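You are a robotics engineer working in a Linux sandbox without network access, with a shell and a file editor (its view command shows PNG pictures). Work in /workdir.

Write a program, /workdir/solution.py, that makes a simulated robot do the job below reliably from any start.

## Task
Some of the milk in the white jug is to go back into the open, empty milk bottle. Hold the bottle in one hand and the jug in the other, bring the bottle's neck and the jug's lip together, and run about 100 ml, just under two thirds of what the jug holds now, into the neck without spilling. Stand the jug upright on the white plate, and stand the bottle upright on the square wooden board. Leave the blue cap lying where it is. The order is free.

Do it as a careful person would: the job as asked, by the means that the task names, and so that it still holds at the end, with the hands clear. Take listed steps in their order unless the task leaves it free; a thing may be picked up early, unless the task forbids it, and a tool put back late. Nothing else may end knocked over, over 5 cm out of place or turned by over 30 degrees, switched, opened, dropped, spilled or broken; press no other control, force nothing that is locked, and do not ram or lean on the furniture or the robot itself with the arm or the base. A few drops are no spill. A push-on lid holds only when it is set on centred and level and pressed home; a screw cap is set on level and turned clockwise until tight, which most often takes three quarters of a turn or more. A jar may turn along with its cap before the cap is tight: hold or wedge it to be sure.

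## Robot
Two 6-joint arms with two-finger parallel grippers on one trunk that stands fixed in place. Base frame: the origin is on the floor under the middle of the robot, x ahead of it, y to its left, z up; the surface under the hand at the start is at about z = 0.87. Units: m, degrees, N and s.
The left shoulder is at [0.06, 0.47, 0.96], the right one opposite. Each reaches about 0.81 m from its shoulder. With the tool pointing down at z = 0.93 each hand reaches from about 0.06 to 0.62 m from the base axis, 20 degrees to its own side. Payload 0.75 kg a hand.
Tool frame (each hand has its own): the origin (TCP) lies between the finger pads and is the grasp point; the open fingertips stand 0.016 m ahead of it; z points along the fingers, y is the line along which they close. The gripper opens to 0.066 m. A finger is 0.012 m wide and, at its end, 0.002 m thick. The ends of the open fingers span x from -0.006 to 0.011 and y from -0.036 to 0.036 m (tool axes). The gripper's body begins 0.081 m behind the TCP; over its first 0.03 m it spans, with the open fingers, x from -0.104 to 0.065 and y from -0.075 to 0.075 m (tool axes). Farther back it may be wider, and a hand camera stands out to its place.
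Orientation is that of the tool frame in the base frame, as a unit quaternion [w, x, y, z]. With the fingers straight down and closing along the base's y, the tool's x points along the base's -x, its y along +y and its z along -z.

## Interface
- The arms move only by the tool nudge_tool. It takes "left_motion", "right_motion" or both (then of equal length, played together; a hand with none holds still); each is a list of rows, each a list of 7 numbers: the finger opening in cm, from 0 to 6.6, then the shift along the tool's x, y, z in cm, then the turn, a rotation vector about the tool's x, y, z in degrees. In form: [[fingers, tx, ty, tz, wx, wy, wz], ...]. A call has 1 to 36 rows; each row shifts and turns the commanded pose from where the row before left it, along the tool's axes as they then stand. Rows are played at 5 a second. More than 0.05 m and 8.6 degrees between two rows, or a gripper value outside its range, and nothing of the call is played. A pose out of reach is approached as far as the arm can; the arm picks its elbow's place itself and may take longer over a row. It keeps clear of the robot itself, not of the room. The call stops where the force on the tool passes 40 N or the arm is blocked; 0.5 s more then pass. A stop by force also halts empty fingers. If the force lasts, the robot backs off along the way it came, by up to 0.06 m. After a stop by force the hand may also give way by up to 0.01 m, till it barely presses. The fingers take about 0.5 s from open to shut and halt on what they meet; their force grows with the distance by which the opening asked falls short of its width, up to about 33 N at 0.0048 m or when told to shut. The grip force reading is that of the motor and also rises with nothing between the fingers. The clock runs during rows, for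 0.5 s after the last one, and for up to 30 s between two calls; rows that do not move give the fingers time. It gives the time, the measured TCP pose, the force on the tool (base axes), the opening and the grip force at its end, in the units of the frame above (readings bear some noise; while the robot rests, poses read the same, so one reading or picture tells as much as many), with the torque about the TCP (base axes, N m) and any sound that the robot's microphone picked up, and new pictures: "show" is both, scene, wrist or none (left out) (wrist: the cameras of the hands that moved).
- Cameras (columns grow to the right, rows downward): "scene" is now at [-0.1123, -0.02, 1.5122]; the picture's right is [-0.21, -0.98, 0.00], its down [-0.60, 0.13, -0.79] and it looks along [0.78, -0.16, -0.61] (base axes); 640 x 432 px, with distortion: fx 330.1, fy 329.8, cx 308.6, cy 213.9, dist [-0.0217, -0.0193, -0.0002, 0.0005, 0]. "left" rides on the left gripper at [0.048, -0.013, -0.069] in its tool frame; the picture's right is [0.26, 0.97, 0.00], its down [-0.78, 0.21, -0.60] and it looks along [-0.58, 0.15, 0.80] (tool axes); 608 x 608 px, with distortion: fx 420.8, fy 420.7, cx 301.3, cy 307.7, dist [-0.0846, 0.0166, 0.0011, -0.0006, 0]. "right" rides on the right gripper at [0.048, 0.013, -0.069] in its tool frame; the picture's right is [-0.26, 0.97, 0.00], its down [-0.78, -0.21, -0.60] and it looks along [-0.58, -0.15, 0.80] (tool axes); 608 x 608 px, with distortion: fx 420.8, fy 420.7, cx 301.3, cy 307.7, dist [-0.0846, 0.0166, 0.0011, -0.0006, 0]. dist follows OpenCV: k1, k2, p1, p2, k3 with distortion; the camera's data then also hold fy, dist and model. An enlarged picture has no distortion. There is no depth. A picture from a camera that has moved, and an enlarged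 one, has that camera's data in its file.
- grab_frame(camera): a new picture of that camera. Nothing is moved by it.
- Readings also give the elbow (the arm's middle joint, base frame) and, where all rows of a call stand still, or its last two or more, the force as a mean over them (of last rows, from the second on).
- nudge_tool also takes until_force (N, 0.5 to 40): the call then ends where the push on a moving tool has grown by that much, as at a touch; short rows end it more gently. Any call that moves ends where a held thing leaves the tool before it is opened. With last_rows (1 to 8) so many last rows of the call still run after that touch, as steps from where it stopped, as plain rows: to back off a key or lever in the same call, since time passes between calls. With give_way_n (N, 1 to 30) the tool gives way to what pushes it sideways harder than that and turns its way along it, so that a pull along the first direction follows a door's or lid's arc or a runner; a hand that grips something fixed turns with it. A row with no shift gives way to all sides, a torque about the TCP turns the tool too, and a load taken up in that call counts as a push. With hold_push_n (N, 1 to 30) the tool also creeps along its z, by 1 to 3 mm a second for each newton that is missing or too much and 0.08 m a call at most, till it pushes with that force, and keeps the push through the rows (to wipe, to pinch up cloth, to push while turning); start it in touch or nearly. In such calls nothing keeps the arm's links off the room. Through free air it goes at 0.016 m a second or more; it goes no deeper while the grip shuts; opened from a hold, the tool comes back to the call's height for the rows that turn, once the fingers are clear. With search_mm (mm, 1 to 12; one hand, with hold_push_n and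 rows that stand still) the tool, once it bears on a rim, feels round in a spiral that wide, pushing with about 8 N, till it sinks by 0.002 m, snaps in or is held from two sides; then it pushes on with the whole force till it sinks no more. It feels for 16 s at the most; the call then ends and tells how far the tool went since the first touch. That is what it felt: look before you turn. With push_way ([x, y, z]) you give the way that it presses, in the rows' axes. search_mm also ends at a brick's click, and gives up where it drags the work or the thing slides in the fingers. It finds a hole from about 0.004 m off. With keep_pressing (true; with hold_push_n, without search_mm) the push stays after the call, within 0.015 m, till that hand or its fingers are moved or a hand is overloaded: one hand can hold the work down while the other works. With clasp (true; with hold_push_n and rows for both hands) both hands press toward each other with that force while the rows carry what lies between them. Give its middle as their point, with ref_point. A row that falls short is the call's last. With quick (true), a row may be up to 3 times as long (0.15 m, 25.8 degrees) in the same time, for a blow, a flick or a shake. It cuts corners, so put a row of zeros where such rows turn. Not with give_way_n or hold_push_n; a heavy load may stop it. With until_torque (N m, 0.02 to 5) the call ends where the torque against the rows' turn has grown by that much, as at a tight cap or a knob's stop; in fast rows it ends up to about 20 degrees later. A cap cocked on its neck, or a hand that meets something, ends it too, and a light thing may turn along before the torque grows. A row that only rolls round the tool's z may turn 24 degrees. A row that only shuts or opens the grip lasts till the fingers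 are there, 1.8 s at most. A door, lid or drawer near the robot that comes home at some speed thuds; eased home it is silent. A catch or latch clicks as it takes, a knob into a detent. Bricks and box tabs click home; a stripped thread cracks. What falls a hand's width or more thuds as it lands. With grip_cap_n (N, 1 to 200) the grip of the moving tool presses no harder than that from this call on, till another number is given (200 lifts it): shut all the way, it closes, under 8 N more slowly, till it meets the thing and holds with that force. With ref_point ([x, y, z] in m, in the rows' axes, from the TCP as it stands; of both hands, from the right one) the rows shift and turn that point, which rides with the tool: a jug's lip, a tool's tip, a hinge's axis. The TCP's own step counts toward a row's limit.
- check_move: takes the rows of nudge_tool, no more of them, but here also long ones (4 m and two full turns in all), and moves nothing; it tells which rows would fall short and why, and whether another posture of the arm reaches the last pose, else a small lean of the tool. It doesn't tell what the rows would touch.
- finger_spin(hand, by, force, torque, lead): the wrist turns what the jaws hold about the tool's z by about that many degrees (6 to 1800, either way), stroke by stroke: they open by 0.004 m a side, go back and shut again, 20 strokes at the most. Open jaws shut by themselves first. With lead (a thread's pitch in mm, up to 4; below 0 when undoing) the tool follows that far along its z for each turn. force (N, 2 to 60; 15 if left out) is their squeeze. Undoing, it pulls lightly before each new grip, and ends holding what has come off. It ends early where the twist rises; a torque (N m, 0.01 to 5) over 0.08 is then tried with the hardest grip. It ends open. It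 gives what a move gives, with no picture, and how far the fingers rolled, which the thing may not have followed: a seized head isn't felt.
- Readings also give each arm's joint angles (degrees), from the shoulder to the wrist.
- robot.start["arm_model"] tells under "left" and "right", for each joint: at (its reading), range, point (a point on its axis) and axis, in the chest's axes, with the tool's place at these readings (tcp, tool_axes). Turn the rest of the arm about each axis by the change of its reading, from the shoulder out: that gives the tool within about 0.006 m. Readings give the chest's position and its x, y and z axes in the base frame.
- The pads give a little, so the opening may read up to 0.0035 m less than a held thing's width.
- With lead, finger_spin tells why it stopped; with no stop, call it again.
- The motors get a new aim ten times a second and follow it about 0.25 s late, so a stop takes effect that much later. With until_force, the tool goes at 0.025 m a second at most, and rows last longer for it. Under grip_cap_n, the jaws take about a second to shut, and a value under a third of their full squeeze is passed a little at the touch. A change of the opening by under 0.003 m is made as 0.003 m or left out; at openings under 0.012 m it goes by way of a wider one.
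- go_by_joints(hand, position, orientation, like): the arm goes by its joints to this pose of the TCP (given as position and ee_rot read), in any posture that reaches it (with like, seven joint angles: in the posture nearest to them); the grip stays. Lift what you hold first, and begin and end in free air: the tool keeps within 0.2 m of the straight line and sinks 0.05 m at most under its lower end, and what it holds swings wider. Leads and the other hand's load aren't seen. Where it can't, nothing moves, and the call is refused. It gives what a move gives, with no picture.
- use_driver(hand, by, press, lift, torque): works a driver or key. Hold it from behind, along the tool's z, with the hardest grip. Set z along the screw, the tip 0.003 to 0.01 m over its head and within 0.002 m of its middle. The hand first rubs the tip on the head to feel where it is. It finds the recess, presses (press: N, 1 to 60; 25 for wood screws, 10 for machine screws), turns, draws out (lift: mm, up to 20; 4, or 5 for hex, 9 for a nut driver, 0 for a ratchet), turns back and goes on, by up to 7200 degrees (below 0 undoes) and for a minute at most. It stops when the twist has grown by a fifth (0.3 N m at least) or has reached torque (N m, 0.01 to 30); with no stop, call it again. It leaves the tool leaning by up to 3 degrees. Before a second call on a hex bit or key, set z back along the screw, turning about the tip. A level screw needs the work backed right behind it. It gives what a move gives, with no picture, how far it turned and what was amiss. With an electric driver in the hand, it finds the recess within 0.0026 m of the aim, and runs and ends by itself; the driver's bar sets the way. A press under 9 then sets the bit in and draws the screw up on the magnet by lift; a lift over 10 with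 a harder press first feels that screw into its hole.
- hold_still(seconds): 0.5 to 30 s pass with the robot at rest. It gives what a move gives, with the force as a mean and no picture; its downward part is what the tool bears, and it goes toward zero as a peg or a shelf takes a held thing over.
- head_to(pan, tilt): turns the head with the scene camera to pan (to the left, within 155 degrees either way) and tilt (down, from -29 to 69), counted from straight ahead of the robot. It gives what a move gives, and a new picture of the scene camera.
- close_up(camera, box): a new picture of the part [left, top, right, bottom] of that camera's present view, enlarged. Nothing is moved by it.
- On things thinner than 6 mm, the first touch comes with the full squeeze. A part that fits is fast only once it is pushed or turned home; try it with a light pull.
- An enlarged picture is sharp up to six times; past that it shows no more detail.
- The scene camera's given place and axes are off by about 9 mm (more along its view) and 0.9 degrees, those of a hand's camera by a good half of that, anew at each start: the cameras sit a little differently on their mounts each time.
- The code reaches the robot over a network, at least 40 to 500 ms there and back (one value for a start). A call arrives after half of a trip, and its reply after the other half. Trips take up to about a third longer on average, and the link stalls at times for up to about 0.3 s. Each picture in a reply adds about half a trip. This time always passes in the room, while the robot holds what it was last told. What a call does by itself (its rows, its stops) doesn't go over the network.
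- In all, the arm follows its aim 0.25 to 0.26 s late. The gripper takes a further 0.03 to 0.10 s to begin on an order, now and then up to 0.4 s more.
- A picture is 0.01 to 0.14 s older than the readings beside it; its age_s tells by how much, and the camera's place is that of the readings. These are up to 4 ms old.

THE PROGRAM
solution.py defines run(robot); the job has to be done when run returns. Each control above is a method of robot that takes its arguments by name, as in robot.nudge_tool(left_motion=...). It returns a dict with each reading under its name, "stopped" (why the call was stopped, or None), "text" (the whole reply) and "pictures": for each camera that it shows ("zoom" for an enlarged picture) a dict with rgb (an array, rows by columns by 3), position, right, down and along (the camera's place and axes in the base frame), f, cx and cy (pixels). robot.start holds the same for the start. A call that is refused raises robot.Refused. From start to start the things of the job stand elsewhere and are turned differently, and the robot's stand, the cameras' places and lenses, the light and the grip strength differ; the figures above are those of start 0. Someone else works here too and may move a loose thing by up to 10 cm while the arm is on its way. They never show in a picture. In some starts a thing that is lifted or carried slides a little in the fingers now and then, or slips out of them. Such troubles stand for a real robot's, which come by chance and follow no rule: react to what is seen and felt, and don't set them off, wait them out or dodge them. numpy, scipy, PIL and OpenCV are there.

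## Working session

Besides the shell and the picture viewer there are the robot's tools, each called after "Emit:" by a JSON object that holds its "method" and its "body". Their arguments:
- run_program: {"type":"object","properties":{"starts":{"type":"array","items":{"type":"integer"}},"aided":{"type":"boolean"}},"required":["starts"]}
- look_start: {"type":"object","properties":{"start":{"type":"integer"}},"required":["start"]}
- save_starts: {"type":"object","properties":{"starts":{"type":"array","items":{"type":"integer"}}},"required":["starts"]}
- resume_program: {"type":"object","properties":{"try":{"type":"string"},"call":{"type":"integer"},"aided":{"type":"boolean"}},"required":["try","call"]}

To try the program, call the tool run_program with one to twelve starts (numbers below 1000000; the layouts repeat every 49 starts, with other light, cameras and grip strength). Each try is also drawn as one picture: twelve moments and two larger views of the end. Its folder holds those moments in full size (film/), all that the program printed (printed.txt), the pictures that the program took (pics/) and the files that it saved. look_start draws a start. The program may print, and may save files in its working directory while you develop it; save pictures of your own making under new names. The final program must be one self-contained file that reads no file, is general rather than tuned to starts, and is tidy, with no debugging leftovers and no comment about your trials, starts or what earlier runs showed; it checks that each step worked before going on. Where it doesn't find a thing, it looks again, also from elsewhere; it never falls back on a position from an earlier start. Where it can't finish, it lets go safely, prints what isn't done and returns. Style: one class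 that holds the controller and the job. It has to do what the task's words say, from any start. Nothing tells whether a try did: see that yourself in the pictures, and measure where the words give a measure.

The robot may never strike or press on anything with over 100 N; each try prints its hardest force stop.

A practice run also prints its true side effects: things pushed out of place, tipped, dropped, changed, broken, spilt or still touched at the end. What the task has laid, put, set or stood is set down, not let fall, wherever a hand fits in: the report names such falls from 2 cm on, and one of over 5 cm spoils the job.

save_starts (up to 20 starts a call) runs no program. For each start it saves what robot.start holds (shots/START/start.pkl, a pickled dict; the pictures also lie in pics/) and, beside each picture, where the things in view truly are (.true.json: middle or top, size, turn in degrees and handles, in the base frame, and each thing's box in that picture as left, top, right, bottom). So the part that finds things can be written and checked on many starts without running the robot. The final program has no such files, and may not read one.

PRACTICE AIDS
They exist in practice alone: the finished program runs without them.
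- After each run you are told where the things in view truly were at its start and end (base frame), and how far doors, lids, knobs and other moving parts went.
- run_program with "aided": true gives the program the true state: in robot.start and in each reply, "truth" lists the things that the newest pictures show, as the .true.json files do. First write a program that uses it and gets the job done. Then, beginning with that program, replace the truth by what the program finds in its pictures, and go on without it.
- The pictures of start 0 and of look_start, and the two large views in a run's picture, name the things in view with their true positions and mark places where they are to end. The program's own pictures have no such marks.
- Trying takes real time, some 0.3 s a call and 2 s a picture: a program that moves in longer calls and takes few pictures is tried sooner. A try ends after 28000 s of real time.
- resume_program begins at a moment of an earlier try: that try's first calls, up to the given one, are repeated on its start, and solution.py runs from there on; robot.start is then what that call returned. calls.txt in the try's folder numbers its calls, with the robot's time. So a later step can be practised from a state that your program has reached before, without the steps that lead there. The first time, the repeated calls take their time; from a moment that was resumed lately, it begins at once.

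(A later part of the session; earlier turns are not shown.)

```bash
cd /workdir && sed -n 1,420p job.py
```

```text
"""Pours 100 ml from the jug into the milk bottle, then stands the bottle on the board and the jug on the plate."""
import cv2
import numpy as np
from scipy.ndimage import gaussian_filter1d, maximum_filter1d, median_filter

UP = np.array([0.0, 0.0, 1.0])
HANDS = ("left", "right")
JOINTS = [0, 1, 3, 4, 5, 6]                               # the readings hold one joint that never turns
DEAD_BAND = np.array([0.15, 0.95, 0.3, 0.15, 0.3, 0.2])   # degrees by which friction holds each joint back
# How far each joint's reading (degrees) and the arm's place (m) may be off.
ARM_DOUBT = np.array([1.2, 0.8, 0.8, 4, 1.2, 3.5, 0.009, 0.009, 0.004])

TABLE = 0.87
JUG_RADIUS, JUG_HEIGHT = 0.05, 0.13
JUG_HANDLE = np.array([(0.048, -0.0241), (0.068, -0.0229), (0.076, -0.0271), (0.08, -0.0351),
                       (0.08, -0.0824), (0.077, -0.0899), (0.071, -0.0952), (0.048, -0.1036)])
JUG_DEPTH, JUG_BORE, JUG_FLOOR = 0.126, 0.047, 0.045      # inside: depth, radius at the rim and at the floor
BAR_RADIUS = 0.0054
NECK_RADIUS, BOTTLE_HEIGHT = 0.018, 0.24
PLATE_RADIUS, PLATE_HEIGHT, PLATE_FLOOR = 0.0997, 0.02, 0.006
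BOARD_SIDE, BOARD_HEIGHT = 0.1595, 0.018
HEIGHT = dict(jug=JUG_HEIGHT, bottle=BOTTLE_HEIGHT, plate=PLATE_HEIGHT, board=BOARD_HEIGHT)
HAND_FOR = dict(jug="right", plate="right", bottle="left", board="left")
HELD_BY = dict(left="bottle", right="jug")

# For the head's close-up of each thing: how far below the top it aims, its half width, and the least score.
LOOK = dict(jug=(0.06, 0.14, 0.36), bottle=(0.01, 0.1, 0.35), plate=(0, 0.15, 0.38), board=(0.01, 0.17, 0.3))
FOUND, FAINT = 0.42, 0.32              # the least scores of an outline that is seen clearly, and just so
PATIENCE = 9                           # how many troubles end the job

AMOUNT = 100.0                         # ml
MENISCUS = 0.0013                      # by which the milk stands over the lip, and its edge creeps up the floor
LIP = np.array([-0.0485, 0, 0])        # in the jug's frame, opposite the handle
LOOP = np.array([0.08, 0, -0.05])      # where the fingers close on the handle
HANDLE_YAW = -57                       # the handle's best direction, counted from the right arm's line
POUR_PLACE = np.array([0.39, -0.10, 1.14])                # of the bottle's mouth, with the jug facing the head
POUR_YAW = 172
JUG_WAITS = np.array([0.42, -0.33, 1.06])                 # where the held things are out of the way
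BOTTLE_WAITS = np.array([0.40, 0.52, 1.27])


def unit(v):
    v = np.asarray(v, float)
    return v / np.maximum(np.linalg.norm(v, axis=-1, keepdims=True), 1e-12)


def matrix(rotvec):
    return cv2.Rodrigues(np.asarray(rotvec, float))[0]


def rotvec(R):
    return cv2.Rodrigues(R)[0].ravel()


def turn(axis, degrees):
    return matrix(unit(axis) * np.radians(degrees))


def heading(yaw):
    return np.array([np.cos(np.radians(yaw)), np.sin(np.radians(yaw)), 0.0])


def yaw_of(v):
    return np.degrees(np.arctan2(v[1], v[0]))


def wrap(degrees):
    return (degrees + 180) % 360 - 180


def tilt_of(R):
    return np.degrees(np.arccos(np.clip(R[2, 2], -1, 1)))


def leaning(axis):
    """The shortest turn that takes the vertical to this axis."""
    return turn(np.cross(UP, axis), np.degrees(np.arccos(np.clip(axis[2], -1, 1))))


def upright(R):
    return turn(UP, yaw_of(R[:, 0]))


def tool(yaw, pitch, roll=0):
    """Fingers toward yaw and pitched down; the camera is beneath them at roll 0, on top at 180."""
    z = heading(yaw) * np.cos(np.radians(pitch)) - UP * np.sin(np.radians(pitch))
    y = heading(yaw + 90)
    return np.column_stack([np.cross(y, z), y, z]) @ turn(UP, roll)


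def arc(radius, z, angles):
    """Points and tangents of a level circle."""
    c, s = np.cos(angles), np.sin(angles)
    return np.c_[radius * c, radius * s, z + 0 * c], np.c_[-s, c, 0 * c]


def line(a, b, count):
    a, b = np.asarray(a, float), np.asarray(b, float)
    return np.linspace(a, b, count), np.tile(unit(b - a), (count, 1))


def joined(parts):
    return np.vstack([p for p, _ in parts]), np.vstack([t for _, t in parts])


class MilkPourer:
    def __init__(self, robot):
        start = robot.start
        self.robot, self.state = robot, start
        self.arm = {hand: self.read_arm_model(start, hand) for hand in HANDS}
        self.opening = {hand: 6.6 for hand in HANDS}
        self.mount = {hand: self.calibrate_camera(hand, start["pictures"][hand]) for hand in HANDS}
        self.head, self.scene = None, None      # the head camera's correction and its newest view
        self.hold, self.origin = {}, {}         # for each hand: its thing's pose in it, and where that stood
        self.seen, self.turned = {}, {}         # where each thing last stood, and how it was turned
        self.votes = {}                         # for each viewpoint: how likely each direction of the jug's handle is
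        self.in_loop = False                    # whether a finger is in the jug's handle
        self.full = None                        # the ml in the jug before pouring
        self.troubles = []
        self.to_do = ["pour the milk", "stand the bottle on the board", "stand the jug on the plate"]

    # -------------------------------------------------------------------- the job

    def run(self):
        steps = dict(zip(self.to_do, (self.pour, self.stand_bottle, self.stand_jug)))
        while len(self.troubles) < PATIENCE:
            try:
                if self.troubles:
                    self.recover(afresh=self.troubles[-1] in self.troubles[:-1])
                else:
                    self.take_stock()
                while self.to_do:
                    steps[self.to_do[0]]()
                    del self.to_do[0]
                print("The job is done.")
                return
            except (RuntimeError, self.robot.Refused) as trouble:
                print("Trouble:", trouble)
                self.troubles.append(str(trouble))
        self.give_up()

    def take_stock(self):
        for thing in HEIGHT:
            try:
                self.find(thing)
            except RuntimeError as trouble:
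                print("For now,", trouble)

    def recover(self, afresh):
        """Bring a held jug upright, put the bottle back (afresh, the jug too), and take the empty hands away."""
        self.jug_aside()
        self.put_back("left")
        if afresh or not self.holding("right"):
            self.put_back("right")

    def give_up(self):
        for step in (self.jug_aside, lambda: self.put_back("left"), lambda: self.put_back("right")):
            try:
                step()
            except (RuntimeError, self.robot.Refused) as trouble:
                print("Trouble:", trouble)
        print("Not done:", "; ".join(self.to_do))

    def put_back(self, hand):
        if self.holding(hand):
            (p, R), (at, _) = self.origin[hand], self.held(hand)
            if np.linalg.norm((p - at)[:2]) > 0.015:
                self.carry(hand, np.r_[p[:2], max(at[2], p[2] + 0.025)], R)
            self.carry(hand, p - 0.003 * UP, R, step=0.005)
            self.seen[HELD_BY[hand]] = p
        self.withdraw(hand)

    def hover(self, base, approach, aside):
        """Bring a held thing over its base; if that seems to have moved, look for it with the arm aside."""
        for _ in range(3):
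            before = self.seen.get(base)
            if before is not None:
                pose = approach()
                if self.stays(base):
                    return pose
            aside()
            self.find(base)
            if before is not None and np.linalg.norm(self.seen[base] - before) < 0.012:
                return approach()
        raise RuntimeError("the %s does not stay where it is" % base)

    def check_stands(self, thing, base):
        self.find(thing)
        if not self.stays(base):
            self.find(base)
        off = np.linalg.norm((self.seen[thing] - self.seen[base])[:2])
        print("The %s stands %.0f mm from the middle of the %s." % (thing, 1000 * off, base))
        if off > 0.03:
            raise RuntimeError("the %s does not stand on the %s" % (thing, base))

    def holding(self, hand):
        return hand in self.hold and self.gripping(hand)

    def gripping(self, hand):
        low, high = dict(left=(0.028, 0.043), right=(0.006, 0.016))[hand]
        return low < self.state[hand + "_width"] < high

    def held(self, hand):
        (p, R), (at, axes) = self.pose(hand), self.hold[hand]
        return p + R @ at, R @ axes

    def note(self, hand, p, R):
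        """Keep this as the present pose of the thing in the hand."""
        at, axes = self.pose(hand)
        self.hold[hand] = axes.T @ (p - at), axes.T @ R

    def hand_for(self, hand, p, R):
        at, axes = self.hold[hand]
        return p - R @ axes.T @ at, R @ axes.T

    def carry(self, hand, p, R, step=0.02, angle=5, **more):
        self.go(hand, *self.hand_for(hand, p, R), step=step, angle=angle, **more)
        if not self.gripping(hand):
            raise RuntimeError("the %s hand has lost its hold" % hand)

    def withdraw(self, hand):
        """Open the hand, draw it back and up, and bring it home."""
        self.hold.pop(hand, None)
        if self.at_home(hand):
            return
        if self.opening[hand] < 3:
            self.grip(hand, 6.6 if hand == "left" else 3.2, grip_cap_n=200)
            self.votes.clear()
        if hand == "right" and self.in_loop:
            self.leave_loop()
        p, R = self.pose(hand)
        if p[2] < 1.16:
            inward, rise = -heading(self.azimuth(hand, p)), max(1.16 - p[2], 0.04) * UP
            for ways, step in (([-0.055 * R[:, 2] + up * UP for up in (0, 0.02)], 0.012),
                               ([-0.07 * R[:, 2] + rise + k * inward for k in (0, 0.04, 0.08, 0.12)], 0.03)):
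                way = next((way for way in ways if self.reaches(hand, [(p + way, R)], self.joints(hand))), None)
                if way is not None:
                    self.go(hand, p + way, R, step=step)
        self.opening[hand] = 6.6
        self.swing(hand, self.arm[hand]["at"])

    def at_home(self, hand):
        return np.abs(self.joints(hand) - self.arm[hand]["at"]).max() < 4

    # -------------------------------------------------------------------- the jug

    def take_jug(self):
        """Turn the jug till its handle suits the right arm, then put a finger through the loop and grip."""
        G = tool(90, 22)
        for _ in range(4):
            p, R = self.find("jug")
            if self.suits(p, R, 21):
                first, steep = p + R @ [0.03, -0.115, 0.025], R @ tool(90, 45)
                self.swing("right", self.posture("right", first + 0.03 * UP, steep, [0, 0, 115, 60, 70, -100]))
                self.go("right", first, steep)
                p, R = self.sight_jug(R)
                if self.suits(p, R, 31):
                    break
                self.withdraw("right")
            self.turn_jug(p, R)
        else:
            raise RuntimeError("the jug's handle will not come round")
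        self.go("right", p + R @ (LOOP - 0.065 * G[:, 2] + [-0.012, 0, 0]), R @ G)
        p, R = self.learn("jug", *self.sight("right", self.jug_outline, p, R, 0.006, 2, 1.5, 0.33))
        self.opening["right"], self.in_loop = 3.0, True
        for back, within in ((0.035, 0.003), (-0.002, 0.002)):
            self.go("right", p + R @ (LOOP - 0.003 * G[:, 0] - back * G[:, 2]), R @ G, within, step=0.011)
        self.grip("right", 0, 5)
        if not self.gripping("right"):
            raise RuntimeError("the fingers have missed the jug's handle")
        p, R = self.sight("right", self.jug_outline, p, R, 0.004, 0.7, 2, 0.28)
        self.origin["right"] = p, upright(R)
        self.note("right", *self.origin["right"])

    def leave_loop(self):
        """Draw the open finger out of the jug's handle, low and level, till the head sees the jug left behind."""
        for _ in range(3):
            p, R = self.pose("right")
            ahead, low = heading(yaw_of(R[:, 2])), np.r_[p[:2], max(p[2] - 0.012, TABLE + 0.07)]
            for back in (0.003, 0.025, 0.055):
                self.go("right", low - back * ahead, R, step=0.008)
            if (self.glance("jug") - self.pose("right")[0]) @ ahead > 0.04:
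                self.in_loop = False
                return
        raise RuntimeError("the finger does not come out of the jug's handle")

    def suits(self, p, R, slack):
        """Whether the jug's handle is within `slack` degrees of its best direction, and in good reach."""
        off = wrap(yaw_of(R[:, 0]) - self.azimuth("right", p) - HANDLE_YAW)
        return abs(off) < slack and self.range("right", p) < 0.52 + slack / 1000

    def turn_jug(self, p, R):
        """Pinch the jug's rim from above, and set the jug down within good reach with its handle turned."""
        azimuth, far = self.azimuth("right", p), self.range("right", p) > 0.49
        shift = self.free_place(p) - p
        side = next(azimuth + a for a in (-90, -130, -55) if abs(wrap(azimuth + a - yaw_of(R[:, 0]))) > 33)
        G = R.T @ tool(side + 90, 62 if far else 90)
        pinch = R.T @ heading(side) * (JUG_BORE + 0.0012) - 0.012 * UP
        first = p + R @ (0.5 * pinch - 0.095 * G[:, 2] + 0.025 * G[:, 0])
        self.swing("right", self.posture("right", first, R @ G, [azimuth, 20, 70, 0, 90, azimuth - side - 90]))
        p, seen = self.sight_jug(R)
        spin = wrap(yaw_of(R.T @ seen[:, 0]))
        if abs(wrap(yaw_of(pinch) - spin)) < 22:
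            raise RuntimeError("the jug's handle is in the fingers' way")
        self.opening["right"] = 4.0
        self.go("right", p + R @ (pinch - 0.045 * G[:, 2]), R @ G, 0.003, step=0.02)
        p, _ = self.learn("jug", *self.sight("right", self.body_outline, p, R, 0.004, 1.5, 0, 0.33))
        self.go("right", p + R @ pinch, R @ G, 0.002, step=0.012)
        self.grip("right", 0, 5)
        if not 0.001 < self.state["right_width"] < 0.008:
            raise RuntimeError("the fingers have missed the jug's rim")
        at, axes = self.pose("right")
        middle = axes.T @ (p - at)
        wanted = wrap(self.azimuth("right", p + shift) + HANDLE_YAW - yaw_of(seen[:, 0]))
        for by in wanted * np.linspace(1, 0, 13):
            turned = turn(UP, by) @ axes
            end = p + shift - turned @ middle
            poses = [(at + 0.025 * UP, axes), (at + shift + 0.025 * UP, axes),
                     (end + 0.025 * UP, turned), (end - 0.002 * UP, turned)]
            if self.reaches("right", poses + [(end - 0.055 * turned[:, 2], turned)], self.joints("right"), middle):
                break
        try:
            for pose, step in zip(poses, (0.01, 0.015, 0.015, 0.007)):
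                self.go("right", *pose, step=step, angle=6, about=middle)
        except RuntimeError:
            if self.state["right_width"] > 0.001:
                p, R = self.pose("right")
                self.go("right", np.r_[p[:2], at[2]], R, step=0.007)
            raise
        self.seen["jug"] = p + shift
        self.withdraw("right")

    def free_place(self, jug):
        """The place nearest to the jug where the right hand can turn it clear of the bottle, plate and cap."""
        bench = self.bench(TABLE + 0.01, 0.01)
        shade = self.sample(self.shade(self.scene), self.project(self.scene, bench))
        blue = bench[shade[:, 2] - shade[:, 0] > 0.9]
        places = np.vstack([jug, self.bench(jug[2], 0.01)])
        cost = np.linalg.norm(places - jug, axis=1)
        for things, room in ((self.seen.get("bottle", []), 0.23), (self.seen.get("plate", []), 0.17), (blue, 0.07)):
            gaps = np.linalg.norm((places[:, None] - np.reshape(things, (-1, 3)))[..., :2], axis=2)
            cost += 5 * np.maximum(room - gaps.min(1, initial=1), 0)
        cost += 5 * np.maximum(self.range("right", places) - 0.46, 0)
        cost += 20 * np.maximum(min(p[0] for p in self.seen.values()) - places[:, 0], 0)    # the bench's front edge
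        return places[cost.argmin()]

    def watch_jug(self, shift, lean):
        """Find the held jug with the head camera; gives the picture and the jug's pose in it."""
        p, R = self.held("right")
        view = self.zoom("scene", self.scene, p - (0.02 + 0.04 * R[2, 2]) * R[:, 2], 0.12 + 0.03 * R[2, 2])
        outline = self.tilted_outline if 48 < tilt_of(R) < 60 else self.body_outline
        for wider in (1, 3):
            at, axes, score = self.fit(view, outline, p, R, wider * shift, wider * lean, 0, p + R @ LOOP,
                                       50 * wider ** 0.7, 4 * wider, 0.52)
            if score > FOUND:
                return view, at, R @ leaning(R.T @ axes[:, 2])
        raise RuntimeError("the held jug is not to be seen")

    def track_jug(self, shift, lean):
        self.note("right", *self.watch_jug(shift, lean)[1:])

    def jug_aside(self):
        """Bring a held jug upright to where it waits, to the right of the bottle."""
        if not self.holding("right"):
            return
        p, R = self.held("right")
        waiting = JUG_WAITS, turn(UP, POUR_YAW + 170)
        if tilt_of(R) > 25:
            self.bring_lip(-0.02, 0.035, min(tilt_of(R), 52), step=0.006, angle=2)
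            self.bring_lip(-0.06, 0.06, 28, side=0.08, step=0.015, angle=3)
            self.carry("right", JUG_WAITS + [0.06, 0.03, 0.08], waiting[1], angle=3)
        elif p[2] < JUG_WAITS[2] - 0.01:
            self.carry("right", np.r_[p[:2], JUG_WAITS[2]], R, step=0.012)
        self.carry("right", *waiting, step=0.015)

    def jug_over_plate(self):
        goal = self.seen["plate"] + (PLATE_FLOOR - PLATE_HEIGHT + JUG_HEIGHT) * UP
        for yaw in (-78, -68, -88, -58):
            R = turn(UP, self.azimuth("right", goal) + yaw)
            poses = [self.hand_for("right", goal + way, R) for way in (0.04 * UP, 0.012 * unit(goal))]
            if self.reaches("right", poses, self.joints("right")):
                break
        self.carry("right", goal + 0.035 * UP, R)
        self.track_jug(0.008, 2)
        return goal, R

    def stand_jug(self):
        if "right" not in self.hold:
            self.take_jug()
            self.jug_aside()
        self.track_jug(0.012, 3)
        goal, R = self.hover("plate", self.jug_over_plate, self.jug_aside)
        self.carry("right", goal + 0.015 * UP, R, step=0.01, within=0.003)
        self.track_jug(0.003, 1)
        self.origin["right"] = goal, R
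        self.put_back("right")
        self.check_stands("jug", "plate")

    # ----------------------------------------------------------------- the bottle

    def take_bottle(self):
        """Grip the bottle by its neck, from the side and with the camera on top."""
        p, _ = self.find("bottle")
        azimuth = self.azimuth("left", p)
        for yaw, pitch in ((20 + 14 * (len(self.troubles) % 3), 15), (20, 15), (15, 12), (12, 8), (10, 2)):
            G = tool(azimuth + yaw, pitch, 180)
            q, short = self.inverse("left", p + 0.08 * UP - 0.11 * G[:, 2], G, [-azimuth, 0, 110, -60, 30, -110])
            if short < 0.002 and self.reaches("left", [(p - back * G[:, 2], G) for back in (0.07, -0.015)], q):
                break
        self.swing("left", q)
        p = self.confirm("bottle")
        p, R = self.learn("bottle", *self.sight("left", self.neck_outline, p, np.eye(3), 0.05, 4, 0, FAINT))
        for back, span, lean in ((0.07, 0.02, 3), (0.035, 0.003, 1.5)):
            self.go("left", p - 0.006 * UP - back * G[:, 2], G, 0.005)
            p, R = self.learn("bottle", *self.sight("left", self.neck_outline, p, R, span, lean, 0, 0.36))
        self.go("left", p - 0.006 * UP - G @ [0.003, 0, 0.006], G, 0.002, step=0.012)
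        self.grip("left", 0, 6, grip_cap_n=15)
        if not self.gripping("left"):
            raise RuntimeError("the fingers have missed the bottle's neck")
        self.origin["left"] = self.sight("left", self.neck_outline, p, R, 0.003, 1, 0, FAINT)[0], R
```

```bash
cd /workdir && sed -n 420,860p job.py
```

```text
        self.origin["left"] = self.sight("left", self.neck_outline, p, R, 0.003, 1, 0, FAINT)[0], R
        self.note("left", *self.origin["left"])

    def track_neck(self, view):
        """Find the held bottle's mouth, which may have slid down in the fingers; tells whether it was seen."""
        if not self.gripping("left"):
            raise RuntimeError("the left hand has lost its hold")
        (p, R), scores = self.held("left"), []
        for drop in (0, 0.003, 0.008, 0.013):
            wider, tries = (2, 3) if drop else (1, 1)
            at, axes, score = self.fit(view, self.neck_outline, p - drop * UP, R, 0.001 * wider, wider,
                                       reach=16 * wider, tries=tries, good=0.52)
            scores.append(score)
            if score > 0.5:
                self.note("left", at, R @ leaning(R.T @ axes[:, 2]))
                return True
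        return scores[0] > FAINT

    def check_neck(self):
        if not self.track_neck(self.look("left")):
            raise RuntimeError("the held bottle's neck is not to be seen")
        self.check_slide()

    def check_slide(self):
        if self.held("left")[0][2] < self.pose("left")[0][2] + 0.0015:
            raise RuntimeError("the bottle has slid down in the fingers")

    def bottle_to(self, p, yaws, **pace):
        """Carry the upright bottle's mouth there, the hand turned off its arm's line by the first yaw that reaches."""
        axes = self.hold["left"][1].T
        for yaw in yaws:
            R = turn(UP, self.azimuth("left", p) + yaw - yaw_of(axes[:, 2]))
            at, G = self.hand_for("left", p, R)
            if self.reaches("left", [(at, G), (at - 0.06 * G[:, 2], G)], self.joints("left")):
                break
        self.carry("left", p, R, **pace)

    def lift_bottle(self):
        """Begin slowly, so that fingers which lie on the neck's flare can close up on the neck."""
        p, R = self.held("left")
        way = UP - 0.4 * heading(self.azimuth("left", p))
        self.carry("left", p + 0.009 * way, R, step=0.0009)
        self.check_neck()
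        self.carry("left", p + 0.03 * way, R, step=0.008)

    def bottle_aside(self):
        self.bottle_to(BOTTLE_WAITS, (20, 40))

    def bottle_over_board(self):
        goal, (p, R) = self.seen["board"] + BOTTLE_HEIGHT * UP, self.held("left")
        if p[2] < goal[2] + 0.02:
            self.carry("left", np.r_[p[:2], goal[2] + 0.02], R)
        self.bottle_to(goal + 0.02 * UP, (20, 40, 60, 0))
        self.track_neck(self.look("left"))
        return goal, upright(self.held("left")[1])

    def stand_bottle(self):
        if "left" not in self.hold:
            self.take_bottle()
            self.lift_bottle()
        self.origin["left"] = self.hover("board", self.bottle_over_board, self.bottle_aside)
        self.put_back("left")
        self.check_stands("bottle", "board")

    # ------------------------------------------------------------------- pouring

    def pour(self):
        if "right" not in self.hold:
            self.take_jug()
        self.take_bottle()
        self.jug_aside()
        self.track_jug(0.012, 3)
        self.lift_bottle()
        self.bottle_to(POUR_PLACE, (20, 10), within=0.006)
        self.grip("left", 0, 1)
        self.check_neck()
        self.carry("right", JUG_WAITS + [0.06, 0.03, 0.08], turn(UP, POUR_YAW + 180))
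        self.bring_lip(-0.06, 0.06, 28, side=0.08, step=0.02, angle=3)
        self.bring_lip(-0.04, 0.045, 43, step=0.015, angle=2)
        self.track_jug(0.008, 3)
        left = self.gauge()
        self.full = self.full or left
        extra = 0.5                                         # degrees: the last of the milk runs off slowly
        for _ in range(3):
            if self.full - left > AMOUNT - 9:
                break
            rest = max(self.full - AMOUNT, 0)
            self.run_out(self.brim_tilt(left + 15), self.brim_tilt(rest) + extra)
            left = self.gauge()
            extra += self.brim_tilt(rest) - self.brim_tilt(left)
        print("Poured %.0f of %.0f ml." % (self.full - left, self.full))
        if self.full - left < AMOUNT - 15:
            raise RuntimeError("too little milk has run out")
        self.jug_aside()

    def bring_lip(self, ahead, above, tilt, side=0.0, **pace):
        """Tilt the jug about its lip while that goes to a place counted from the middle of the bottle's mouth."""
        R = turn(heading(POUR_YAW + 90), tilt) @ turn(UP, POUR_YAW + 180)
        lip = self.held("left")[0] + ahead * heading(POUR_YAW) + side * heading(POUR_YAW + 90) + above * UP
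        at, axes = self.hold["right"]
        self.carry("right", lip - R @ LIP, R, about=at + axes @ LIP, **pace)

    def lip_over_neck(self, tilt, spare=0.0, **pace):
        """The lip just past the mouth's middle, as low as the jug's wall allows over the neck's edge."""
        self.bring_lip(0.0015, 0.006 + spare + (NECK_RADIUS + 0.002) / np.tan(np.radians(tilt)), tilt, **pace)

    @staticmethod
    def lowest(p, R):
        return p + unit(R[:, 2] * R[2, 2] - UP) * -LIP[0]

    def track_lip(self, widths):
        """Find the neck and the lip with the left hand's camera, searching ever wider; tells if the lip was seen."""
        view = self.look("left")
        self.track_neck(view)
        self.check_slide()
        p, R = self.held("right")
        lip = self.lowest(p, R)
        for shift in widths:
            at, axes, score = self.fit(view, self.body_outline, p, R, shift, 1 + 200 * shift, pivot=lip,
                                       reach=10 + 14000 * shift, tries=int(1 + 1500 * shift), good=0.5)
            if score > FOUND:
                self.note("right", p + self.lowest(at, axes) - lip, R)
                return True
        return False

    def track_tilt(self):
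        """Take the jug's tilt from the head camera, and leave its lip where the left hand's camera saw it."""
        lip = self.lowest(*self.held("right"))
        _, p, R = self.watch_jug(0.004, 1)
        self.note("right", p + lip - self.lowest(p, R), R)

    def run_out(self, first, last):
        """Tilt the jug over the neck, degree by degree, and bring it back when the milk has stopped running."""
        for short, spare, widths in ((8, 0.006, (0.005,)), (5, 0.002, (0.003, 0.006)), (2, 0, (0.002, 0.005))):
            self.lip_over_neck(first - short, spare, step=0.005, angle=1.5)
            seen = self.track_lip(widths)
        if not seen:
            raise RuntimeError("the jug's lip is not to be seen")
        tilt = first - 2
        try:
            for k in range(40):
                tilt = min(tilt + 1, tilt_of(self.held("right")[1]) + 1.4, last)
                self.lip_over_neck(tilt, angle=0.5)
                if not self.track_lip((0.001, 0.004)) or k % 2 == 0 or tilt == last:
                    self.track_tilt()
                if tilt == last and tilt_of(self.held("right")[1]) > last - 0.4:
                    break
            self.call("hold_still", seconds=3)
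        finally:
            self.lip_over_neck(tilt_of(self.held("right")[1]) - 4, 0.001, angle=2)
            self.call("hold_still", seconds=1)
            self.lip_over_neck(60, 0.008, step=0.005, angle=2)

    def gauge(self):
        """The ml in the jug, from where the milk's edge crosses its floor while it faces the head."""
        readings = []
        for tilt in (55, 53, 56, 54):
            self.bring_lip(-0.015, 0.032, tilt, step=0.008, angle=1.5)
            self.call("hold_still", seconds=0.6)
            view, p, R = self.watch_jug(0.004, 1.5)
            self.note("right", p, R)
            edge, sharpness = self.milk_edge(view, p, R)
            if sharpness > 0.012:
                readings.append(self.volume(edge - MENISCUS, tilt_of(R)))
            if len(readings) > 1 and abs(readings[-1] - readings[-2]) < 8:
                return np.mean(readings[-2:])
        raise RuntimeError("the milk's edge is not to be seen")

    def brim_tilt(self, volume):
        """The tilt at which the jug just keeps this much."""
        tilts = np.arange(89.0, 45, -0.5)
        edges = JUG_DEPTH / np.tan(np.radians(tilts)) - JUG_BORE + MENISCUS / np.sin(np.radians(tilts))
        return np.interp(volume, [self.volume(edge, tilt) for edge, tilt in zip(edges, tilts)], tilts)

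    @staticmethod
    def volume(edge, tilt):
        """The ml in the jug at this tilt when the milk's edge crosses the floor that far above its middle."""
        height = (np.arange(200) + 0.5) / 200
        radius = JUG_FLOOR + (JUG_BORE - JUG_FLOOR) * height
        s = np.clip((edge - height * JUG_DEPTH / np.tan(np.radians(tilt))) / radius, -1, 1)
        return 1e6 * JUG_DEPTH * np.mean(radius ** 2 * (np.arccos(-s) + s * np.sqrt(1 - s * s)))

    def milk_edge(self, view, p, R):
        """Where the milk's edge crosses the floor of the tilted jug, and how sharp it is."""
        slope = unit(R[2] * [1, 1, 0])
        offsets, best = np.arange(-0.034, 0.034, 0.0002), (0.0, 0.0)
        for skew in np.arange(-4, 4.1, 1):
            side = turn(UP, 90 + skew) @ slope
            grid = offsets[:, None, None] * slope + np.linspace(-0.024, 0.024, 49)[:, None] * side - JUG_DEPTH * UP
            shades = self.sample(view["log"], self.project(view, p + grid @ R.T)).mean((1, 2))
            fall = -gaussian_filter1d(shades, 2, order=1, mode="nearest")
            fall -= median_filter(fall, 41, mode="nearest")
            best = max(best, (fall.max(), offsets[fall.argmax()]))
        return best[1], best[0]

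    # -------------------------------------------------------------------- finding

    def find(self, thing, again=True):
        """A standing thing's pose, from the head; failing that, from the head turned aside and from a raised hand."""
        hand, found = HAND_FOR[thing], None
        for pan in (0, 14, -14) if again else (0,):
            found = found or self.spot(thing, "scene", self.covered(self.look_around(pan), thing))
        self.look_around(0, again=False)
        if again and not found and self.at_home(hand):
            self.swing(hand, self.arm[hand]["at"] + [40, -5, -25, 0, 10, -25])
            found = self.spot(thing, hand, self.look(hand))
            self.swing(hand, self.arm[hand]["at"])
        if not found:
            raise RuntimeError("the %s is not to be seen" % thing)
        self.seen[thing], self.turned[thing] = found
        return found

    def stays(self, base):
        """Whether the head sees the plate or the board where it last lay."""
        p, R = self.seen[base], self.turned[base]
        close = self.covered(self.zoom("scene", self.scene, p, 0.16), base)
        return self.fit(close, self.outline(base), p, R, 0.001, 0.1, 0.3, reach=5)[2] > LOOK[base][2]

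    def spot(self, thing, camera, view):
        """A standing thing's pose in this view, or None; each likely place is tried on an enlarged picture."""
        low, half, least = LOOK[thing]
        rough, best = self.head is None or camera != "scene", (least, None, None, None)
        doubt = (0.02, 1) if rough else (0.008, 1 if thing == "jug" else 0.5)
        for p, R in self.candidates(view, thing):
            close = self.zoom(camera, view, p - low * UP, half)
            close = self.covered(close, thing) if camera == "scene" else close
            p, R, score = self.fit(close, self.outline(thing), p, R, *doubt, 4 * (thing == "board"), tries=3, good=0.55)
            score *= min(self.colour_share(view, thing, p[None])[0] / (0.8 if thing == "bottle" else 0.5), 1)
            best = max(best, (score, p, R, close), key=lambda entry: entry[0])
            if score > least + 0.09:
                break
        _, p, R, close = best
        if p is None:
            return None
        if thing == "jug":
            if np.linalg.norm(p - self.seen.get("jug", p)) > 0.01:
                self.votes.clear()
            p, R = self.with_handle(close, p, R)
            if self.head is None and camera == "scene":
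                p, R = self.level_head(p, R)
        return p, upright(R)

    def covered(self, view, thing):
        """A head picture with the arms masked, and for the sake of a flat thing the jug and the bottle too."""
        rods = []
        for hand, tall in HELD_BY.items():
            p, R = self.pose(hand)
            body, wrist = p - 0.11 * R[:, 2], p - 0.2 * R[:, 2]
            rods += [(self.state[hand + "_elbow"], wrist, 0.045), (wrist, body, 0.06), (body, p, 0.025)]
            if thing in ("plate", "board") and tall in self.seen:
                top = self.held(hand)[0] if hand in self.hold else self.seen[tall]
                shape = dict(jug=[(0.015, 0.115, 0.055)], bottle=[(0.005, 0.05, 0.026), (0.08, 0.21, 0.056)])[tall]
                rods += [(top - upper * UP, top - lower * UP, radius) for upper, lower, radius in shape]
        hidden = np.zeros(view["log"].shape[:2], np.uint8)
        for a, b, radius in rods:
            for point in np.linspace(a, b, 14):
                depth = (point - view["eye"]) @ view["axes"][:, 2]
                if depth > 0.15:
                    middle = tuple(map(int, self.project(view, point)))
                    cv2.circle(hidden, middle, int(radius * view["f"] / depth), 1, -1)
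        return dict(view, hidden=hidden)

    def look_around(self, pan, again=True):
        """A picture from the head camera, turned to the bench."""
        if np.abs(np.subtract(self.state["head pan, tilt"], (pan, 41))).max() > 1.5:
            reply = self.call("head_to", pan=pan, tilt=41)
        elif again:
            reply = self.call("grab_frame", camera="scene")
        else:
            return self.scene
        view = self.view(reply["pictures"]["scene"])
        shift, axes = self.head or (np.zeros(3), np.eye(3))
        self.scene = dict(view, eye=view["eye"] + view["axes"] @ shift, axes=view["axes"] @ axes)
        return self.scene

    def level_head(self, p, R):
        """Correct the head camera so that the jug, seen at this pose, stands upright on the bench."""
        eye, axes, level = self.scene["eye"], self.scene["axes"], leaning(R[:, 2]).T
        ray = level @ (p - eye)
        shift = ray * (TABLE + JUG_HEIGHT - eye[2] - ray[2]) / ray[2]
        self.head = axes.T @ shift, axes.T @ level @ axes
        self.scene.update(eye=eye + shift, axes=level @ axes)
        return eye + shift + ray, level @ R

    def sight(self, hand, outline, p, R, span, lean, spin, least, view=None):
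        """A thing's pose as the hand's camera sees it, within about `span` metres of where it is expected."""
        view = view or self.look(hand)
        if span > 0.01:
            p, R, score = self.seek(view, HELD_BY[hand], p, R, span, lean)
        else:
            p, R, score = self.fit(view, outline, p, R, span, lean, spin, self.pose(hand)[0], 13000 * span, 8, 0.55)
        if score < least:
            raise RuntimeError("the %s hand's camera does not see what it expects" % hand)
        return p, R

    def sight_jug(self, R):
        p, view = self.confirm("jug"), self.look("right")
        p, R = self.sight("right", self.body_outline, p, R, 0.05, 4, 0, FAINT, view)
        return self.learn("jug", *self.with_handle(view, p, R))

    def glance(self, thing):
        """Where the head sees a thing now; while an arm hides it, where it was seen a moment ago."""
        try:
            return self.find(thing, again=False)[0]
        except RuntimeError:
            return self.seen[thing]

    def confirm(self, thing):
        """Where a thing stands now that the hand has come near."""
        before = self.seen[thing]
        if np.linalg.norm(self.glance(thing) - before) > 0.015:
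            raise RuntimeError("the %s has been moved" % thing)
        return self.seen[thing]

    def learn(self, thing, p, R):
        """Correct an arm's model so that its camera sees this thing upright and where the head does; gives its pose."""
        hand = HAND_FOR[thing]
        arm, (at, axes) = self.arm[hand], self.pose(hand)
        J = np.radians(self.forward(hand, self.joints(hand))[2])
        H = np.block([[J[:3] + np.cross(J[3:].T, p - at).T, np.eye(3)], [J[3:5], np.zeros((2, 3))]])
        miss = np.r_[self.seen[thing] - p, np.cross(R[:, 2], UP)[:2]]
        weight = np.linalg.inv(H @ arm["doubt"] @ H.T + np.diag([0.003, 0.003, 0.003, 0.014, 0.014]) ** 2)
        if miss @ weight @ miss < 30:
            gain = arm["doubt"] @ H.T @ weight
            arm["error"] += gain @ miss
            arm["doubt"] -= gain @ H @ arm["doubt"]
        now, turned = self.pose(hand)
        return now + turned @ axes.T @ (p - at), upright(turned @ axes.T @ R)

    def with_handle(self, view, p, R):
        """The jug's pose with its handle, whose direction all views since the jug last moved vote on."""
        poses, merits = [R @ turn(UP, yaw - yaw_of(R[:, 0])) for yaw in range(0, 360, 2)], []
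        tensor, viewpoint = self.edge_tensor(view, p), tuple(np.round(view["eye"] / 0.08))
        for Q in poses:
            P, T = self.handle_outline(Q.T @ (view["eye"] - p))
            merit, seen = self.edge_merit(view, tensor, p + P @ Q.T, T @ Q.T) if len(P) else (np.zeros(0), False)
            merits.append(((merit - 0.45) * seen).sum() - np.any(seen))
        self.votes.pop(viewpoint, None)
        total = np.array(merits) + sum(self.votes.values())
        self.votes[viewpoint] = maximum_filter1d(merits, 9, mode="wrap")
        total += 0.1 * gaussian_filter1d(np.clip(total, -1, 0), 15, mode="wrap")    # the middle of a hidden range
        return self.fit(view, self.jug_outline, p, poses[total.argmax()], 0.002, 1, 1.5, reach=12)[:2]

    def outline(self, thing):
        return dict(jug=self.body_outline, bottle=self.neck_outline,
                    plate=self.plate_outline, board=self.board_outline)[thing]

    @staticmethod
    def bench(z, pitch):
        return np.stack(np.meshgrid(np.arange(0.26, 0.8, pitch), np.arange(-0.52, 0.58, pitch), [z]), -1).reshape(-1, 3)

    def in_sight(self, view, pixels):
        seen = ((pixels > 2) & (pixels < np.array(view["log"].shape[1::-1]) - 3)).all(-1)
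        return seen & (self.sample(view["hidden"], pixels) == 0) if "hidden" in view else seen

    def shade(self, view):
        """The picture's colours, as logarithms, against those of the bench's wood."""
        bench = self.bench(TABLE, 0.015)
        pixels = self.project(view, bench[(np.abs(bench - [0.5, 0, TABLE]) < [0.2, 0.35, 1]).all(1)])
        wood = np.median(self.sample(view["log"], pixels)[self.in_sight(view, pixels)], axis=0)
        return cv2.GaussianBlur(view["log"], (0, 0), 1) - wood

    def colour_share(self, view, thing, places):
        """How much of the thing, were it at each of these places, would have its colour."""
        shade = self.shade(view)
        pale, light = shade[..., 2] - shade[..., 0], shade[..., 1]
        if thing == "board":
            match = np.clip(-pale / 0.08, 0, 1) * (pale > -0.45) * (np.abs(light) < 0.6)
        else:
            match = np.clip(pale / 0.1 - 0.8, 0, 1) * (light > -0.8) * (light - shade[..., 0] > -0.05)
        rings = dict(jug=[(0.04, 0), (0.035, -0.05), (0.035, -0.11)],
                     bottle=[(0.01, 0), (0.012, -0.015), (0.03, -0.06), (0.038, -0.15)],
                     plate=[(0.085, 0), (0.06, 0), (0.03, 0)], board=[(0.07, 0), (0.04, 0)])[thing]
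        body = joined([arc(radius, z, np.arange(10) * np.pi / 5) for radius, z in rings])[0]
        pixels = self.project(view, places[:, None] + body)
        seen = self.in_sight(view, pixels)
        return (self.sample(match.astype(np.float32), pixels) * seen).sum(1) / (0.7 * seen.sum(1) + 0.3 * len(body))

    @staticmethod
    def edge_tensor(view, near):
        """The products of the picture's gradients, at a blur that suits things near this point."""
        blur = max(1.0, 0.0016 * view["f"] / np.linalg.norm(near - view["eye"]))
        smooth = cv2.GaussianBlur(view["log"], (0, 0), 0.7 * blur)
        gy, gx = (blur * np.gradient(smooth, axis=k) for k in (0, 1))
        return cv2.GaussianBlur(np.dstack([(gx * gx).sum(2), (gx * gy).sum(2), (gy * gy).sum(2)]), (0, 0), 0.5 * blur)

    def edge_merit(self, view, tensor, P, T):
        """How well each point of an outline lies on an edge that runs its way, and whether it can be seen."""
        uv = self.project(view, P)
        tx, ty = np.moveaxis(unit(self.project(view, P + 1e-4 * T) - uv), -1, 0)
        xx, xy, yy = np.moveaxis(self.sample(tensor, uv), -1, 0)
        along = np.maximum(xx * tx * tx + 2 * xy * tx * ty + yy * ty * ty, 0)
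        strength = np.maximum(np.sqrt(np.maximum(xx + yy - along, 0)) - 2 * np.sqrt(along), 0)
        seen = self.in_sight(view, uv)
        return seen * strength / (strength + 0.02), seen

    def candidates(self, view, thing):
        """The likeliest poses of a standing thing: the best near its last place, then the best three on the bench."""
        if thing in self.seen:
            around = np.stack(np.meshgrid(*[np.arange(-0.024, 0.025, 0.003)] * 2, [0]), -1).reshape(-1, 3)
            places, nearness = self.seen[thing] + around, 1 / (1 + (around ** 2).sum(1) / 0.03 ** 2)
            yield from self.best_poses(view, thing, places, nearness * self.colour_share(view, thing, places) ** 2, 1)
        places = self.bench(TABLE + HEIGHT[thing], 0.004)
        share = self.colour_share(view, thing, places)
        keep = np.argsort(-share)[:2500]
        yield from self.best_poses(view, thing, places[keep], share[keep] ** 2, 3)

    def best_poses(self, view, thing, places, weights, count):
        toward = view["eye"] - places
        if thing == "board":
            turns, eye = np.arange(0, 90, 5)[:, None] + np.zeros(len(places)), UP
        else:
            turns, eye = yaw_of(toward.T)[None], np.array([np.hypot(*toward[:, :2].T).mean(), 0, toward[0, 2]])
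        P, T = (part[::2] for part in self.outline(thing)(eye))
        tensor, scores, found = self.edge_tensor(view, places[0]), [], []
        for yaws in turns:
            spin = np.array([turn(UP, -yaw) for yaw in yaws])
            merit, seen = self.edge_merit(view, tensor, places[:, None] + P @ spin, T @ spin)
            scores.append(weights * merit.sum(1) / (0.6 * seen.sum(1) + 0.4 * len(P)))
        best, scores = np.argmax(scores, 0), np.max(scores, 0)
        for _ in range(count):
            k = scores.argmax()
            found.append((places[k], turn(UP, turns[best[k], k])))
            scores[np.linalg.norm(places - places[k], axis=1) < 0.025] = 0
        return found

    # ---------------------------------------------------------------- kinematics

    def read_arm_model(self, start, hand):
        model = start["arm_model"][hand]
        origin, axes = np.array(start["chest position"]), np.array(start["chest axes"])
        return dict(at=np.array(model["at"])[JOINTS], range=np.array(model["range"])[JOINTS],
                    axis=unit(np.array(model["axis"])[JOINTS] @ axes),
                    point=origin + np.array(model["point"])[JOINTS] @ axes,
                    tcp=origin + np.array(model["tcp"]) @ axes,
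                    axes=matrix(rotvec(np.array(model["tool_axes"]).dot(axes).T @ tool(0, 90).T)) @ tool(0, 90),
                    aim=self.joints(hand), sag=np.zeros(6), band=DEAD_BAND.copy(), way=np.zeros(6),
                    error=np.zeros(9), doubt=np.diag(ARM_DOUBT ** 2))

    def joints(self, hand):
        return np.array(self.state[hand + "_joint angles"])[JOINTS]
```

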